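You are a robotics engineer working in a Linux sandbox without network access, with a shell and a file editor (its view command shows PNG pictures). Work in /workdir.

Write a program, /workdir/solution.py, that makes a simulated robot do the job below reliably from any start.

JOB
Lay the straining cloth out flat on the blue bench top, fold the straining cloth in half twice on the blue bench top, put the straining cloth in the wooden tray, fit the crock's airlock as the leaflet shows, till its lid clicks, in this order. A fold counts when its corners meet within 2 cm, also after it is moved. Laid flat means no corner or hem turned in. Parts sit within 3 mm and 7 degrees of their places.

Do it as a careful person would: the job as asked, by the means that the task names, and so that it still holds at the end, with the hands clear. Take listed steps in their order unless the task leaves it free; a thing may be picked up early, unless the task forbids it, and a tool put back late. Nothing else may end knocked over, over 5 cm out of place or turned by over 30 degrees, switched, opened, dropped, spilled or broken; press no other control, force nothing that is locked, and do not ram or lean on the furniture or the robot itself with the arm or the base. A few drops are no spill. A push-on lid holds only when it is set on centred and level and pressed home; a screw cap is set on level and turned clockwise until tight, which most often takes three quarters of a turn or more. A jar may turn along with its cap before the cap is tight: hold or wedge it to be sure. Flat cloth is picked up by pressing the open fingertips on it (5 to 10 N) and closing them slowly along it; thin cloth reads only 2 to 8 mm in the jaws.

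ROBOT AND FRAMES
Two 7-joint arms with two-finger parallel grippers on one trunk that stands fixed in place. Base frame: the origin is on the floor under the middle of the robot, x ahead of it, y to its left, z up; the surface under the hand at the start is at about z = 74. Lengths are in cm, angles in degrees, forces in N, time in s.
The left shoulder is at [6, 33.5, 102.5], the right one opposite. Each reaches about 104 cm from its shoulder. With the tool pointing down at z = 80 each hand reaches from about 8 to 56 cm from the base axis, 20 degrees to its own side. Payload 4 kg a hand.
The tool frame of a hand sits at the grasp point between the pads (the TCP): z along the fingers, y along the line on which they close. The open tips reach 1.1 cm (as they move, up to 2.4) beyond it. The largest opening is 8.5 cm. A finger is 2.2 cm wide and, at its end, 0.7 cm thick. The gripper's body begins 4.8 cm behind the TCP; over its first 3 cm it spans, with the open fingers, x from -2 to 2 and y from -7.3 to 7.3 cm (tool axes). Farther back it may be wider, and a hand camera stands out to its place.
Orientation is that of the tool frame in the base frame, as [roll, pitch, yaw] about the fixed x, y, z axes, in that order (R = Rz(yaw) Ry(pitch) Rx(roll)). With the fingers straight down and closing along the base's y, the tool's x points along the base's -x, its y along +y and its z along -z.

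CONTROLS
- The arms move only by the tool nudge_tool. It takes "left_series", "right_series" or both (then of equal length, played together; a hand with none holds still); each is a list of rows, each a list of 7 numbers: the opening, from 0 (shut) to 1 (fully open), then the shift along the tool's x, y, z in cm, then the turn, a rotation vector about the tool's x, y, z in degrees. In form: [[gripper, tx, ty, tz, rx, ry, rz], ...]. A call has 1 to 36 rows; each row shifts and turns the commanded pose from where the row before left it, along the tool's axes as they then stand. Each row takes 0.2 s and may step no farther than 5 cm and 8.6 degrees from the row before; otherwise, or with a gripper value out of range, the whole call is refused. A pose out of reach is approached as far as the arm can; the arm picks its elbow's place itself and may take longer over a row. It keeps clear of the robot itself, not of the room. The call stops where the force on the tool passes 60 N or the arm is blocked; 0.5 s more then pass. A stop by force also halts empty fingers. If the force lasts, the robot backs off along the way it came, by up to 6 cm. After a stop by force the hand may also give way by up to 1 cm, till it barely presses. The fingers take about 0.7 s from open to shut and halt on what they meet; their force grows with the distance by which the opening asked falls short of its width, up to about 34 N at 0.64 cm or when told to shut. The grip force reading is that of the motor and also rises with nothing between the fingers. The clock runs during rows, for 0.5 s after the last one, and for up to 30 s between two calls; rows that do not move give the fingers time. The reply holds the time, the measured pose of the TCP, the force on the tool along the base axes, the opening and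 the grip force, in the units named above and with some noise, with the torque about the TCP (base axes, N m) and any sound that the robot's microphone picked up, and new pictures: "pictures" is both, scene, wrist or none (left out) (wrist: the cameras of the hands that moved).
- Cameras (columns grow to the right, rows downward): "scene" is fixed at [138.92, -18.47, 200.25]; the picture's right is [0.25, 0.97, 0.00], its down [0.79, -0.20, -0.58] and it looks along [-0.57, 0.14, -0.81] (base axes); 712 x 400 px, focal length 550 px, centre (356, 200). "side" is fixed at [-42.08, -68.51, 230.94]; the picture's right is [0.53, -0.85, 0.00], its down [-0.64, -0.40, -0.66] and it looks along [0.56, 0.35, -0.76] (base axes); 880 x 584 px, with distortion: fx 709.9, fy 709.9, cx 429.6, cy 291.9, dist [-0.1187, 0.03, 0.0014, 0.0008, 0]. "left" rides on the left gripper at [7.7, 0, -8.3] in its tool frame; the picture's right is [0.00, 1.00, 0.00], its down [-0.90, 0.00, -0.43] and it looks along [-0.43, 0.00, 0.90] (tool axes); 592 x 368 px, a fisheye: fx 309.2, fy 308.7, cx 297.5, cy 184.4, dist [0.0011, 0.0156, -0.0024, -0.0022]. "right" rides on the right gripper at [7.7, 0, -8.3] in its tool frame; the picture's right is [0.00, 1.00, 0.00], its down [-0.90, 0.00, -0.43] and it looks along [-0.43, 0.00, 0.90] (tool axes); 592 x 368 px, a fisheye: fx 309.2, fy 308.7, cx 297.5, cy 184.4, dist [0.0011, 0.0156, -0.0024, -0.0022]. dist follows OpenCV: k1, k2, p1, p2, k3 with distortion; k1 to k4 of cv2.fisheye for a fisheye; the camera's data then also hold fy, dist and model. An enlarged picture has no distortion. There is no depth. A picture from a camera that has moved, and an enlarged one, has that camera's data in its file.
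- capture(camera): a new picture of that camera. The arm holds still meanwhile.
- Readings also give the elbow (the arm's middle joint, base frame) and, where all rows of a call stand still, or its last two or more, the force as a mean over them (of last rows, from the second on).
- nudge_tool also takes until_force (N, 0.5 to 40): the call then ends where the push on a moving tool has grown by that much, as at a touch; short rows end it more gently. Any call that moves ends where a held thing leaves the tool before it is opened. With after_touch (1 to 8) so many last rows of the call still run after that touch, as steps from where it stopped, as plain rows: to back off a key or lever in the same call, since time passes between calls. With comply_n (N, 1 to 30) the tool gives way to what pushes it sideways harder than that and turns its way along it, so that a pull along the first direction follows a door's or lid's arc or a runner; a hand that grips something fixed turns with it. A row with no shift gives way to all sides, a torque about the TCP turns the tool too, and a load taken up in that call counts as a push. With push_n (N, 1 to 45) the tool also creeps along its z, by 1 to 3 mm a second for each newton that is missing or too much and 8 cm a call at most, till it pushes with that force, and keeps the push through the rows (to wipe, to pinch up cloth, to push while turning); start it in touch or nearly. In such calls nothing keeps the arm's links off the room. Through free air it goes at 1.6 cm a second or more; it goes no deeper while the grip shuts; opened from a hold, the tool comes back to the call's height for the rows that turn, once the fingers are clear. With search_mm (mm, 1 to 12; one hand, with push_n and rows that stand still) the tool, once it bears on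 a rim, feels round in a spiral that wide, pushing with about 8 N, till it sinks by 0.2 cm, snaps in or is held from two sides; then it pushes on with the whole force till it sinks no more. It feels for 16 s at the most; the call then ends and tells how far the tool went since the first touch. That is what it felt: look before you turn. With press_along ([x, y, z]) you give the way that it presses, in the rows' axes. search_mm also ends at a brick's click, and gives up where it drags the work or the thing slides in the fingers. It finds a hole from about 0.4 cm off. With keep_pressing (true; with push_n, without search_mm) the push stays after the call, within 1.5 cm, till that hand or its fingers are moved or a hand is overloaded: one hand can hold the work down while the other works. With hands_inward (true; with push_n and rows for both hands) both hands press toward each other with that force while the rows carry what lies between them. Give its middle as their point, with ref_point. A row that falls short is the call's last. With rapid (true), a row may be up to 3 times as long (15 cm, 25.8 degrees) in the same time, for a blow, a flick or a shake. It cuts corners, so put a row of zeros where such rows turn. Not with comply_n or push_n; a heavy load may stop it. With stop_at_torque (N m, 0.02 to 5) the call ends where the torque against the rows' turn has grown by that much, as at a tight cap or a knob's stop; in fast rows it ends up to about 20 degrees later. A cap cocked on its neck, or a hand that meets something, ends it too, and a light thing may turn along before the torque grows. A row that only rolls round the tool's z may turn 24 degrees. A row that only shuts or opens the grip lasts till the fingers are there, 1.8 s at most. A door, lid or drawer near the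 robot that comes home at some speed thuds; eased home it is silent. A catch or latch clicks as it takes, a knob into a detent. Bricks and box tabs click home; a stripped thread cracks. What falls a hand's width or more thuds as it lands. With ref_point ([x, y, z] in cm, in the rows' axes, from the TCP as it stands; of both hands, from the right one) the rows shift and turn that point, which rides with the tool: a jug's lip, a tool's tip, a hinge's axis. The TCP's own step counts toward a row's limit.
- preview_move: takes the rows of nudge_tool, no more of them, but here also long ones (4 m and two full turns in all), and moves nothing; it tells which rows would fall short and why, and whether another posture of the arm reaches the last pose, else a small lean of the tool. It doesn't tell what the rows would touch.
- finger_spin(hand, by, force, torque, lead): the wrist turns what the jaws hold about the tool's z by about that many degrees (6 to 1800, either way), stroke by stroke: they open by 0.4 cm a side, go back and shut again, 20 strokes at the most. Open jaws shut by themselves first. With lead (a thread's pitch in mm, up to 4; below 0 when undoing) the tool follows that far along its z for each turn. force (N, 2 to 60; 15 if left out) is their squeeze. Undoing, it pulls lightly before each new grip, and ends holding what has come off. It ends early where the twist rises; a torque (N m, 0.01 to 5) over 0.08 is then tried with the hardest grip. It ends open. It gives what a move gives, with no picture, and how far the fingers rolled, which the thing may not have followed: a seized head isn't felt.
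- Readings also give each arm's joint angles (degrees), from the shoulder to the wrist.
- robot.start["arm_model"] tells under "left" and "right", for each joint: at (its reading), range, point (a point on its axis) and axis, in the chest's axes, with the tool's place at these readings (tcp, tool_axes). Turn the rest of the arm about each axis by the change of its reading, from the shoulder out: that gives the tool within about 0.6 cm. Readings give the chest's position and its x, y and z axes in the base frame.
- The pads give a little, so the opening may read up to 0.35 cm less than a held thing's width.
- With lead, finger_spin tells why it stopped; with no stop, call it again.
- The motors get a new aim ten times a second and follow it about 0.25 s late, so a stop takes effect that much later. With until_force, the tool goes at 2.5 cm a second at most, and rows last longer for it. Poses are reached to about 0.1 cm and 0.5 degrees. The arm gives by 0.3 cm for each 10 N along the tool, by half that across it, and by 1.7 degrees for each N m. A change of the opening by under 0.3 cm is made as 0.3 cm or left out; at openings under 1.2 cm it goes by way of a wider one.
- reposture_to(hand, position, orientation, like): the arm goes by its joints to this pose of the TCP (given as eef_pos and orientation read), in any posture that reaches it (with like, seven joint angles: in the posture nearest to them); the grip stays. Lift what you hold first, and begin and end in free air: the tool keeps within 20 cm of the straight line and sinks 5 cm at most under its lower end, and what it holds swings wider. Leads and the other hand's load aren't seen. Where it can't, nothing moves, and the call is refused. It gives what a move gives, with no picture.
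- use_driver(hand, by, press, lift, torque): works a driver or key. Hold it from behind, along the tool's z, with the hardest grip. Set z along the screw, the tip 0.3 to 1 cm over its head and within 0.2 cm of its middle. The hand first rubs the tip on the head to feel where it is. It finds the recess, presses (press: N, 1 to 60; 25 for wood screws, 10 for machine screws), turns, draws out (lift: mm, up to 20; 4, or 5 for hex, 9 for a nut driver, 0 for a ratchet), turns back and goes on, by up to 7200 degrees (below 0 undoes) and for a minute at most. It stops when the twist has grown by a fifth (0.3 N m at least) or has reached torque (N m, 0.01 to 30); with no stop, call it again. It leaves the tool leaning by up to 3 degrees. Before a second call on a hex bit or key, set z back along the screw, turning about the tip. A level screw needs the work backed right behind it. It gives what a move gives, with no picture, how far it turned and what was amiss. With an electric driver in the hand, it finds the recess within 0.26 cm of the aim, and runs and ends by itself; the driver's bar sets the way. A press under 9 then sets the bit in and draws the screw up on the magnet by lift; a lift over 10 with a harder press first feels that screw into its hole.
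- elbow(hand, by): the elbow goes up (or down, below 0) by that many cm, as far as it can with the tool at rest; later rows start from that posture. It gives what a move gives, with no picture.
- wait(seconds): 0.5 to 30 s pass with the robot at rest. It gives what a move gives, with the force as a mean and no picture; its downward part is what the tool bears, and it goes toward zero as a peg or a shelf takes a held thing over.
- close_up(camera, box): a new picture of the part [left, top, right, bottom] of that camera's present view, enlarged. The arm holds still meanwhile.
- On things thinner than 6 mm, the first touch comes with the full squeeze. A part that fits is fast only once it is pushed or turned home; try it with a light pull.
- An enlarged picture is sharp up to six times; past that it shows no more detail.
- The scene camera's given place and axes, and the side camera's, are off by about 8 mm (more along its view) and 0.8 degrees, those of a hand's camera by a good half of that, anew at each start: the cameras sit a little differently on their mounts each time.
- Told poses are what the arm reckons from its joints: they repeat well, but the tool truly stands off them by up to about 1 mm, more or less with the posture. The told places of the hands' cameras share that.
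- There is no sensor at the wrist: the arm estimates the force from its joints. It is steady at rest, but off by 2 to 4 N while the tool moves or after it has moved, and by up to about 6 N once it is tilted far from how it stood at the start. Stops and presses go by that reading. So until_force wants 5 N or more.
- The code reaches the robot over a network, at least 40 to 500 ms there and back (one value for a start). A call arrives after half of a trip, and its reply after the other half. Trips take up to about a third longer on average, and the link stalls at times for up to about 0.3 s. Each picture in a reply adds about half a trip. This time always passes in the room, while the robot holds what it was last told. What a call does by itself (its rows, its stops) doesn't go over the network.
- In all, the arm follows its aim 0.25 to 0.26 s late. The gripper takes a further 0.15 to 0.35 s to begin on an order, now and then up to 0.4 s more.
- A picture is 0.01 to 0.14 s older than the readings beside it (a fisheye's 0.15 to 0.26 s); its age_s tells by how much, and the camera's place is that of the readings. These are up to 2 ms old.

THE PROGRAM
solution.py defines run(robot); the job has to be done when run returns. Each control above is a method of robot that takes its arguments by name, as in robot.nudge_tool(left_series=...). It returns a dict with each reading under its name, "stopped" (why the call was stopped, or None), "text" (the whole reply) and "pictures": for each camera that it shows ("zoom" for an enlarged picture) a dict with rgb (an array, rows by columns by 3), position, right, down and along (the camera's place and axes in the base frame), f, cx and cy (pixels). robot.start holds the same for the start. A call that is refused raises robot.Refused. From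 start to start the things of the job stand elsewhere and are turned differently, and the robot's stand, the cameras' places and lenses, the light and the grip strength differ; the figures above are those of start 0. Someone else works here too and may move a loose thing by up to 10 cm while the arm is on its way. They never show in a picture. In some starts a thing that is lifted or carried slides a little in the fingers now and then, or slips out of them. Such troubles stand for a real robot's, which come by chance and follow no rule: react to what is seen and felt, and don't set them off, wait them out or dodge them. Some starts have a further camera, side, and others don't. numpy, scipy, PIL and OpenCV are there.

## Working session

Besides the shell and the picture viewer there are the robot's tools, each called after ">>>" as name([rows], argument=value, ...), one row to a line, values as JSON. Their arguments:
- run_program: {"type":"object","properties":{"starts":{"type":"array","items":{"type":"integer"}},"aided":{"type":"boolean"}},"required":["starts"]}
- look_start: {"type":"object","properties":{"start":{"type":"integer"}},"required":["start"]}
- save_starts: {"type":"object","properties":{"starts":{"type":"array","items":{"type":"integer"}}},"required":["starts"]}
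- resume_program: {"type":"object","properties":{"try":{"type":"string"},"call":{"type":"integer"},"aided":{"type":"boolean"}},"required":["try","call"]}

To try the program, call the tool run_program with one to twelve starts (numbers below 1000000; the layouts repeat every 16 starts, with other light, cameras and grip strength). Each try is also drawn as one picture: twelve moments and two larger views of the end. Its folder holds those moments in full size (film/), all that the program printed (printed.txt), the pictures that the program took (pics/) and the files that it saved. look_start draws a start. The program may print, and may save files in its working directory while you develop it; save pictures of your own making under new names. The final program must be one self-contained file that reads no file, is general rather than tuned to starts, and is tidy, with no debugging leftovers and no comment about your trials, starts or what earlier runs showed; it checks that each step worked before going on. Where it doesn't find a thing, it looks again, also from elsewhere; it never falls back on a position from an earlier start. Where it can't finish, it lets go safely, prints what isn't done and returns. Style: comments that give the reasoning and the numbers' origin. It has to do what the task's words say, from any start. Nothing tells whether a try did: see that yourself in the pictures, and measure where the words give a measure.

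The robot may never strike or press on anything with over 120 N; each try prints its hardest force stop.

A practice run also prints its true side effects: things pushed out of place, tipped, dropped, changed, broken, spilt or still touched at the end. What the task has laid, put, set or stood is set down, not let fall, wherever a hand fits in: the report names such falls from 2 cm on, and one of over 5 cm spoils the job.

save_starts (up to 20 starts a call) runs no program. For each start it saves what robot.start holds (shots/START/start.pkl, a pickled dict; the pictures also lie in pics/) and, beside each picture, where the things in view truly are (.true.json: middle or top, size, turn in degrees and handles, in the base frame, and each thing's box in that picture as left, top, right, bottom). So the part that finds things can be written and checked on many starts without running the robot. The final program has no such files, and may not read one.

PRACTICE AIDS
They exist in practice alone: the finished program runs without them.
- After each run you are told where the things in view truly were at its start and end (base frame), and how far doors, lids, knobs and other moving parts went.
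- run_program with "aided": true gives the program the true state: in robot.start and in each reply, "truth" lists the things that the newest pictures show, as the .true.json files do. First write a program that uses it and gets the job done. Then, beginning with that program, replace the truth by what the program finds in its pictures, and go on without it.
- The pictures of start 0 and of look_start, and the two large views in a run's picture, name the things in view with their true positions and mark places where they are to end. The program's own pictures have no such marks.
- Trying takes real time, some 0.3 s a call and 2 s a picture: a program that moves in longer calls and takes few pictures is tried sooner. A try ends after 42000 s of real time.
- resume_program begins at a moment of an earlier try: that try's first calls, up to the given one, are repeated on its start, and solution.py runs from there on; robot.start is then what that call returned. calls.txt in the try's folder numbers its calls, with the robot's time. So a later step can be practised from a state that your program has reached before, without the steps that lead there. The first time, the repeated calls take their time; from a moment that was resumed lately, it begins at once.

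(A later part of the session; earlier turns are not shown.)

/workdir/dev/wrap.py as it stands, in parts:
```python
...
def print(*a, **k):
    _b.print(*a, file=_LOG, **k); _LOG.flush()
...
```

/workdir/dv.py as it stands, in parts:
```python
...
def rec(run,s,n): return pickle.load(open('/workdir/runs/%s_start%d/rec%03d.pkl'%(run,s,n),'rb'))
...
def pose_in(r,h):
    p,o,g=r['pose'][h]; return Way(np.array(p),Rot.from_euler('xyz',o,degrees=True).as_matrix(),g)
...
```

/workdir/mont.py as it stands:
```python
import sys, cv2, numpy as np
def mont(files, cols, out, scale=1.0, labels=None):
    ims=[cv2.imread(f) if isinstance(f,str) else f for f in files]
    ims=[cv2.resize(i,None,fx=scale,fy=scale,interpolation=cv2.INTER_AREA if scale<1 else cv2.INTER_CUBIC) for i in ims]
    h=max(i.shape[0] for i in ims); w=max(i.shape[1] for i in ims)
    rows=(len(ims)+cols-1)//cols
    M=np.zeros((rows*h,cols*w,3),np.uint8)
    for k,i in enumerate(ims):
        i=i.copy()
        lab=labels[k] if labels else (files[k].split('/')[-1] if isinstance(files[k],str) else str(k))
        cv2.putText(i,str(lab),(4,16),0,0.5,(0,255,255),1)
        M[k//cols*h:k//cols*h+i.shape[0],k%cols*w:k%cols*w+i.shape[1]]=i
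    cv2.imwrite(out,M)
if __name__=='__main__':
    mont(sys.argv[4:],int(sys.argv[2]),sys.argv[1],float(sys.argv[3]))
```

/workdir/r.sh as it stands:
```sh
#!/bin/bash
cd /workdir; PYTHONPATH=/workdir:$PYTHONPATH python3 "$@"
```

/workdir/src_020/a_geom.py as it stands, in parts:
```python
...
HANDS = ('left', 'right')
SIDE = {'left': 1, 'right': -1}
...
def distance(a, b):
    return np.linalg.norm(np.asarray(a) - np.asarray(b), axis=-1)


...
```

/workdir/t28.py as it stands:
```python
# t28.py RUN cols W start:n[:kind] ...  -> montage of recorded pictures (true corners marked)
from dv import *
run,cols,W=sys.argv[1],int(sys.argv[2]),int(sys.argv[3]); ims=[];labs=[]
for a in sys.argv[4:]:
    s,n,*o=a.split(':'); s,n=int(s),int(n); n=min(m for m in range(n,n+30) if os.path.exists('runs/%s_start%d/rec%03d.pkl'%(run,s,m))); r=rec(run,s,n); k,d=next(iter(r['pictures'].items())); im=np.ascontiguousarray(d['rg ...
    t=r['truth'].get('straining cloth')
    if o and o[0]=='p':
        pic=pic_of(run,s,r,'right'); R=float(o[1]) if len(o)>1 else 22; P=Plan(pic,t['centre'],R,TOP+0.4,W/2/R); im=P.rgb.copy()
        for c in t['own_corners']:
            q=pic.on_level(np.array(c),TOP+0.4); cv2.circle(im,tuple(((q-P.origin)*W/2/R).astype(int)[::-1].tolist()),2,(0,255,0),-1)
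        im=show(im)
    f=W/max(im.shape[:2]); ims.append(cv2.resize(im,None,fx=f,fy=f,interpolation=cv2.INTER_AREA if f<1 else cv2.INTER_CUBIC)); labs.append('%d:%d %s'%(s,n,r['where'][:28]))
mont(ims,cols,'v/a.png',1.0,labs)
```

View /workdir/v/a.png

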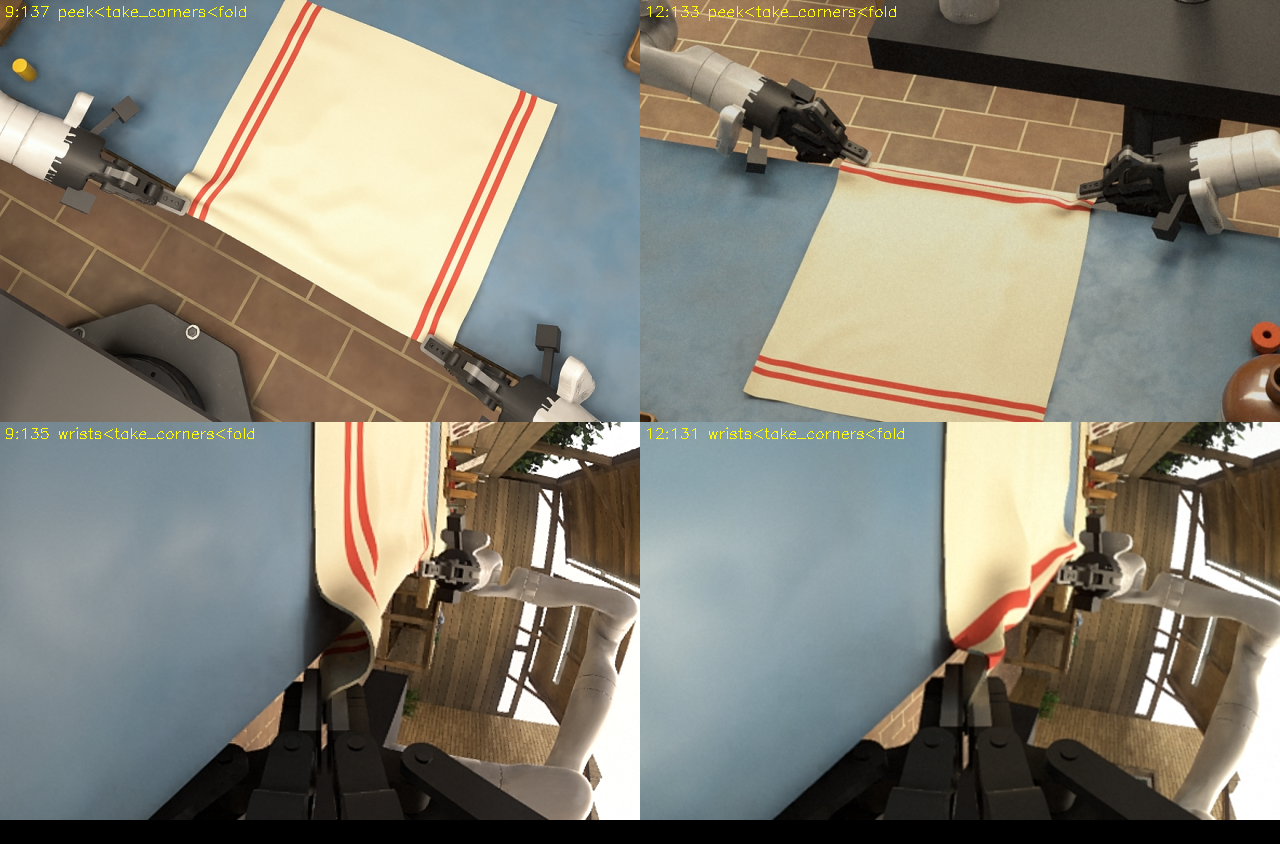

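```bash
cd /workdir; cat > t32.py <<'E'
from dv import *
import re
np.set_printoptions(precision=1,suppress=True,linewidth=250,sign=' ',floatmode='fixed')
run=sys.argv[1]
for s in map(int,sys.argv[2:]):
    L=open('runs/%s_start%d/log.txt'%(run,s)).read().split('\n'); P={}
    for i,l in enumerate(L):
        if l.startswith('PEEK') and 'face_pass' not in L[i-1] and 'TRUE' in l:
            n=int(L[i-1].split()[0][1:]); tag=l.split()[1]
            if tag in('faced','down','free','hung'): P[tag]=rec(run,s,n)
            if tag=='free' and 'faced' in P and 'down' in P:
                C={k:np.array(r['truth']['straining cloth']['own_corners']) for k,r in P.items()}
                for h in HANDS:
                    a,b=pose_in(P['faced'],h),pose_in(P['down'],h); ta,tb=a.p+2.4*a.R[:,2],b.p+2.4*b.R[:,2]
                    held=np.flatnonzero(distance(C['faced'],ta)<4.6)
                    if not len(held): continue
                    f=b.R[:,2]; dip=math.degrees(math.atan2(-f[2],abs(f[1]))); ahead=math.degrees(math.asin(f[0]))
                    print(s,n,L[i-1].split()[-1][-6:],h[0],'tip',tb-(0,0,74),'dip %.0f ahead %.0f'%(dip,ahead),' '.join('%s>%s free%s'%(((C['faced'][k]-ta)@a.R)[[0,2]],(C['down'][k]-tb)@b.R,(C['free'][k]-np.r_[tb[:2],74])*(1,SIDE[h],1)) for k in held[:4]))
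                P={}
E
./r.sh t32.py 020 3 11 4 0 51 5 14 55 2 | sort -k3,4 -s | cut -c1-270
```

```text
3 275 n_tray l tip [78.9 -7.1  2.2] dip 56 ahead 15 [-0.8 -4.1]>[-0.5  0.1 -4.0] free[ 2.1  5.5  0.9] [ 0.2 -4.1]>[ 0.5 -0.0 -3.9] free[ 0.7  5.6  1.4] [-0.5 -4.0]>[-0.6 -0.2 -3.9] free[ 1.4  5.4  1.7] [-0.8 -3.7]>[-0.5  0.2 -3.7] free[ 2.0  5.3  0.7]
11 217 n_tray l tip [ 73.9 -18.5   2.3] dip 56 ahead 15 [-1.0 -2.8]>[-0.7  0.2 -2.8] free[ 2.1  5.3  0.6] [-1.0 -3.3]>[-1.2 -0.1 -3.2] free[ 1.4  4.9  1.3] [-0.7 -3.7]>[-0.5 -0.0 -3.5] free[ 0.8  5.6  1.5] [-1.2 -3.1]>[-1.1  0.0 -3.1] free[ 1.9  5.5  1.3]
4 220 n_tray l tip [78.6 -2.6  2.2] dip 56 ahead 12 [-1.2 -3.2]>[-0.9  0.2 -3.2] free[ 2.9  5.2  0.5] [ 0.5 -4.2]>[ 0.4 -0.2 -4.2] free[ 1.4  5.7  2.1] [ 0.6 -3.9]>[ 0.8 -0.0 -3.9] free[ 1.0  5.8  2.1] [-0.6 -4.0]>[-0.4  0.1 -4.1] free[ 2.5  5.6  0.6]
0 259 n_tray l tip [ 75.4 -11.6   2.3] dip 57 ahead 11 [-0.6 -3.8]>[-0.9 -0.3 -3.8] free[ 1.0  5.1  2.3] [-0.5 -3.9]>[-0.2 -0.2 -3.8] free[ 0.7  5.2  2.2] [-0.6 -3.6]>[-0.5 -0.0 -3.6] free[ 1.4  5.1  1.7] [-0.7 -3.3]>[-0.6  0.0 -3.5] free[ 2.7  4.7  1.3]
51 242 n_tray l tip [78.5 -7.7  1.9] dip 57 ahead 15 [-1.4 -2.2]>[-1.4  0.1 -2.1] free[ 2.2  3.7  1.0] [-0.4 -3.6]>[-0.3 -0.1 -3.5] free[ 0.9  4.8  2.7] [-0.3 -3.9]>[-0.5 -0.2 -3.8] free[ 0.9  4.8  3.3] [-1.6 -2.9]>[-1.4  0.2 -2.9] free[ 2.0  4.9  1.2]
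5 268 n_tray l tip [76.7 -2.2  2.2] dip 57 ahead 8 [ 0.2 -2.2]>[ 0.3  0.1 -2.1] free[ 1.3  3.4  0.8] [-0.9 -4.1]>[-0.4  0.2 -4.1] free[ 1.9  5.3  0.9] [-0.7 -3.8]>[-1.0 -0.2 -3.7] free[ 1.5  4.9  1.5] [-0.4 -3.7]>[-0.3  0.0 -3.7] free[ 1.3  4.8  1.4]
14 276 n_tray l tip [80.1 -7.3  2.3] dip 56 ahead 17 [-0.6 -4.2]>[-0.3  0.0 -4.3] free[-1.0  5.2  5.3] [ 0.5 -3.2]>[ 0.9  0.1 -3.2] free[-0.9  5.2  3.7] [ 1.3 -2.9]>[ 1.3 -0.1 -2.8] free[-2.0  4.6  3.2] [-0.2 -3.4]>[ 0.0 -0.1 -3.3] free[-1.2  4.6  4.5]
55 202 n_tray l tip [ 83.8   2.3   2.3] dip 56 ahead 18 [-1.2 -3.7]>[-0.5  0.1 -3.7] free[ 2.2  5.1  0.5] [-0.7 -1.9]>[-0.9 -0.2 -2.0] free[ 1.3  3.0  2.7] [-0.7 -2.1]>[-0.6 -0.1 -2.0] free[ 1.4  3.3  2.3] [-1.0 -3.8]>[-0.4 -0.1 -3.7] free[ 2.2  4.8  1.9]
3 170 s<fold l tip [73.1 -3.7  1.1] dip 58 ahead 3 [-0.1 -2.7]>[ 0.2 -0.0 -2.7] free[ 1.0  3.0  0.2]
3 218 s<fold l tip [69.0 -6.8  1.5] dip 58 ahead -2 [ 1.1 -3.3]>[ 1.6  0.1 -3.1] free[ 0.6  4.1  0.7] [ 0.7 -3.1]>[ 0.6 -0.0 -3.1] free[ 0.3  3.8  0.9]
11 110 s<fold l tip [ 68.0 -16.9   1.0] dip 58 ahead 3 [-0.6 -2.0]>[-0.5  0.1 -2.0] free[ 1.6  2.0  0.7]
11 162 s<fold l tip [ 63.5 -17.3   1.5] dip 57 ahead -4 [-0.1 -2.0]>[-0.4 -0.0 -2.1] free[ 1.0  2.8  0.7] [ 0.3 -2.8]>[ 0.6 -0.0 -2.8] free[ 1.0  3.6  0.3]
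4 110 s<fold l tip [73.8 -3.3  1.4] dip 58 ahead 3 [ 0.1 -3.2]>[ 0.2  0.1 -3.2] free[ 1.0  3.4  0.1]
4 162 s<fold l tip [68.4 -3.0  1.2] dip 58 ahead -3 [ 1.3 -3.3]>[ 1.2 -0.0 -3.2] free[-0.1  3.8  1.2] [ 0.8 -3.3]>[ 1.0  0.1 -3.2] free[ 0.6  3.6  1.1]
0 153 s<fold l tip [68.6 -8.2  0.9] dip 58 ahead -2 [ 0.4 -2.6]>[ 0.4 -0.1 -2.6] free[ 1.4  2.2  0.5]
0 203 s<fold l tip [ 73.5 -12.4   1.5] dip 58 ahead 8 [ 0.8 -3.1]>[ 1.2 -0.1 -3.1] free[ 0.7  4.0  0.4] [ 0.4 -2.9]>[ 0.1 -0.1 -3.0] free[ 0.4  4.0  0.6]
51 142 s<fold l tip [72.5 -3.1  1.0] dip 58 ahead 1 [ 0.3 -3.1]>[ 0.6 -0.1 -3.2] free[ 1.2  2.8  0.4]
51 189 s<fold l tip [68.3 -6.2  1.2] dip 58 ahead -4 [ 0.9 -3.2]>[ 1.2 -0.0 -3.2] free[-0.7  3.0  2.5] [ 1.2 -3.1]>[ 1.2 -0.1 -3.2] free[-0.7  3.0  2.8]
5 154 s<fold l tip [68.7 -2.7  1.1] dip 58 ahead -4 [-0.3 -2.9]>[-0.0 -0.0 -2.9] free[ 1.6  2.4  0.7]
5 210 s<fold l tip [73.7 -4.5  1.4] dip 58 ahead 5 [ 0.3 -1.5]>[ 0.4  0.0 -1.5] free[-0.3  1.8  1.3] [ 1.7 -3.1]>[ 1.8  0.1 -2.9] free[ 0.5  3.2  1.6]
14 160 s<fold l tip [ 73.4 -11.3   1.2] dip 58 ahead 8 [-0.9 -3.1]>[-0.8 -0.0 -3.1] free[ 2.2  2.3  0.1]
14 215 s<fold l tip [ 78.8 -15.9   1.9] dip 55 ahead 22 [ 1.2 -3.5]>[ 1.5 -0.0 -3.4] free[ 0.7  4.8  0.5] [ 0.8 -2.2]>[ 0.8 -0.0 -2.1] free[-0.0  3.1  1.2]
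55 101 s<fold l tip [ 78.7   6.0   1.0] dip 58 ahead 8 [-0.4 -2.9]>[-0.1 -0.1 -2.9] free[ 1.3  2.5  0.1]
55 149 s<fold l tip [ 74.2   2.7   1.3] dip 58 ahead 1 [ 0.4 -3.0]>[ 0.1 -0.0 -3.0] free[ 1.9  3.3  1.2] [ 0.7 -3.2]>[ 1.0 -0.0 -3.2] free[ 1.5  3.8  1.0]
2 120 s<fold l tip [69.0 -6.9  1.2] dip 58 ahead -2 [-0.4 -2.4]>[-0.1  0.1 -2.4] free[ 1.2  2.3  0.4]
2 172 s<fold l tip [71.4 -9.5  1.4] dip 58 ahead 3 [-0.4 -2.0]>[-0.3  0.1 -2.0] free[ 1.3  2.3  0.3]
2 291 s<fold l tip [68.0 -6.6  1.1] dip 58 ahead -4 [ 0.7 -2.3]>[ 1.0  0.1 -2.3] free[ 0.9  1.8  1.5]
2 342 s<fold l tip [73.3 -9.3  1.6] dip 57 ahead 7 [ 0.3 -2.1]>[ 0.6  0.1 -2.1] free[ 0.3  3.5  0.4] [ 0.2 -2.7]>[ 0.1  0.0 -2.7] free[ 1.0  3.7  0.9]
3 170 s<fold r tip [ 73.6 -32.2   1.0] dip 58 ahead 3 [ 0.8 -2.5]>[ 1.1 -0.0 -2.4] free[-0.0  2.2  1.9]
11 110 s<fold r tip [ 67.1 -45.9   0.9] dip 58 ahead -0 [ 0.3 -2.8]>[ 0.4 -0.0 -2.8] free[ 0.8  3.0  0.2]
4 110 s<fold r tip [ 73.5 -31.8   1.2] dip 58 ahead 1 [ 0.8 -2.7]>[ 1.1 -0.0 -2.8] free[ 0.9  2.5  0.9]
0 153 s<fold r tip [ 67.9 -42.0   1.0] dip 58 ahead -2 [-0.0 -3.2]>[ 0.2  0.0 -3.2] free[ 1.1  2.8  0.2]
51 142 s<fold r tip [ 73.3 -31.9   1.1] dip 58 ahead 1 [ 0.2 -2.6]>[ 0.5 -0.0 -2.6] free[ 1.1  2.6  0.4]
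5 154 s<fold r tip [ 68.2 -36.4   0.9] dip 58 ahead -4 [ 0.2 -2.6]>[ 0.2  0.1 -2.7] free[ 0.9  2.6  0.3]
14 160 s<fold r tip [ 72.6 -45.1   1.0] dip 58 ahead 8 [-0.6 -2.9]>[-0.3 -0.0 -2.9] free[ 2.0  2.5  1.1]
55 101 s<fold r tip [ 78.5 -22.4   1.1] dip 58 ahead 8 [ 0.3 -3.2]>[ 0.6  0.0 -3.2] free[ 1.0  2.9  1.2]
2 120 s<fold r tip [ 68.3 -40.7   1.1] dip 58 ahead -2 [-0.4 -3.2]>[-0.1  0.0 -3.2] free[ 1.5  2.9  0.2]
2 291 s<fold r tip [ 67.9 -40.6   0.6] dip 58 ahead -4 [-0.1 -3.0]>[ 0.1  0.0 -3.2] free[ 1.0  3.0  0.3]
```

```bash
cd /workdir; ./r.sh t28.py 020 4 380 51:185 51:189 4:216 4:220 51:238 51:242 0:255 0:259 55:198 55:202 14:272 14:276
```

```text
(no output)
```

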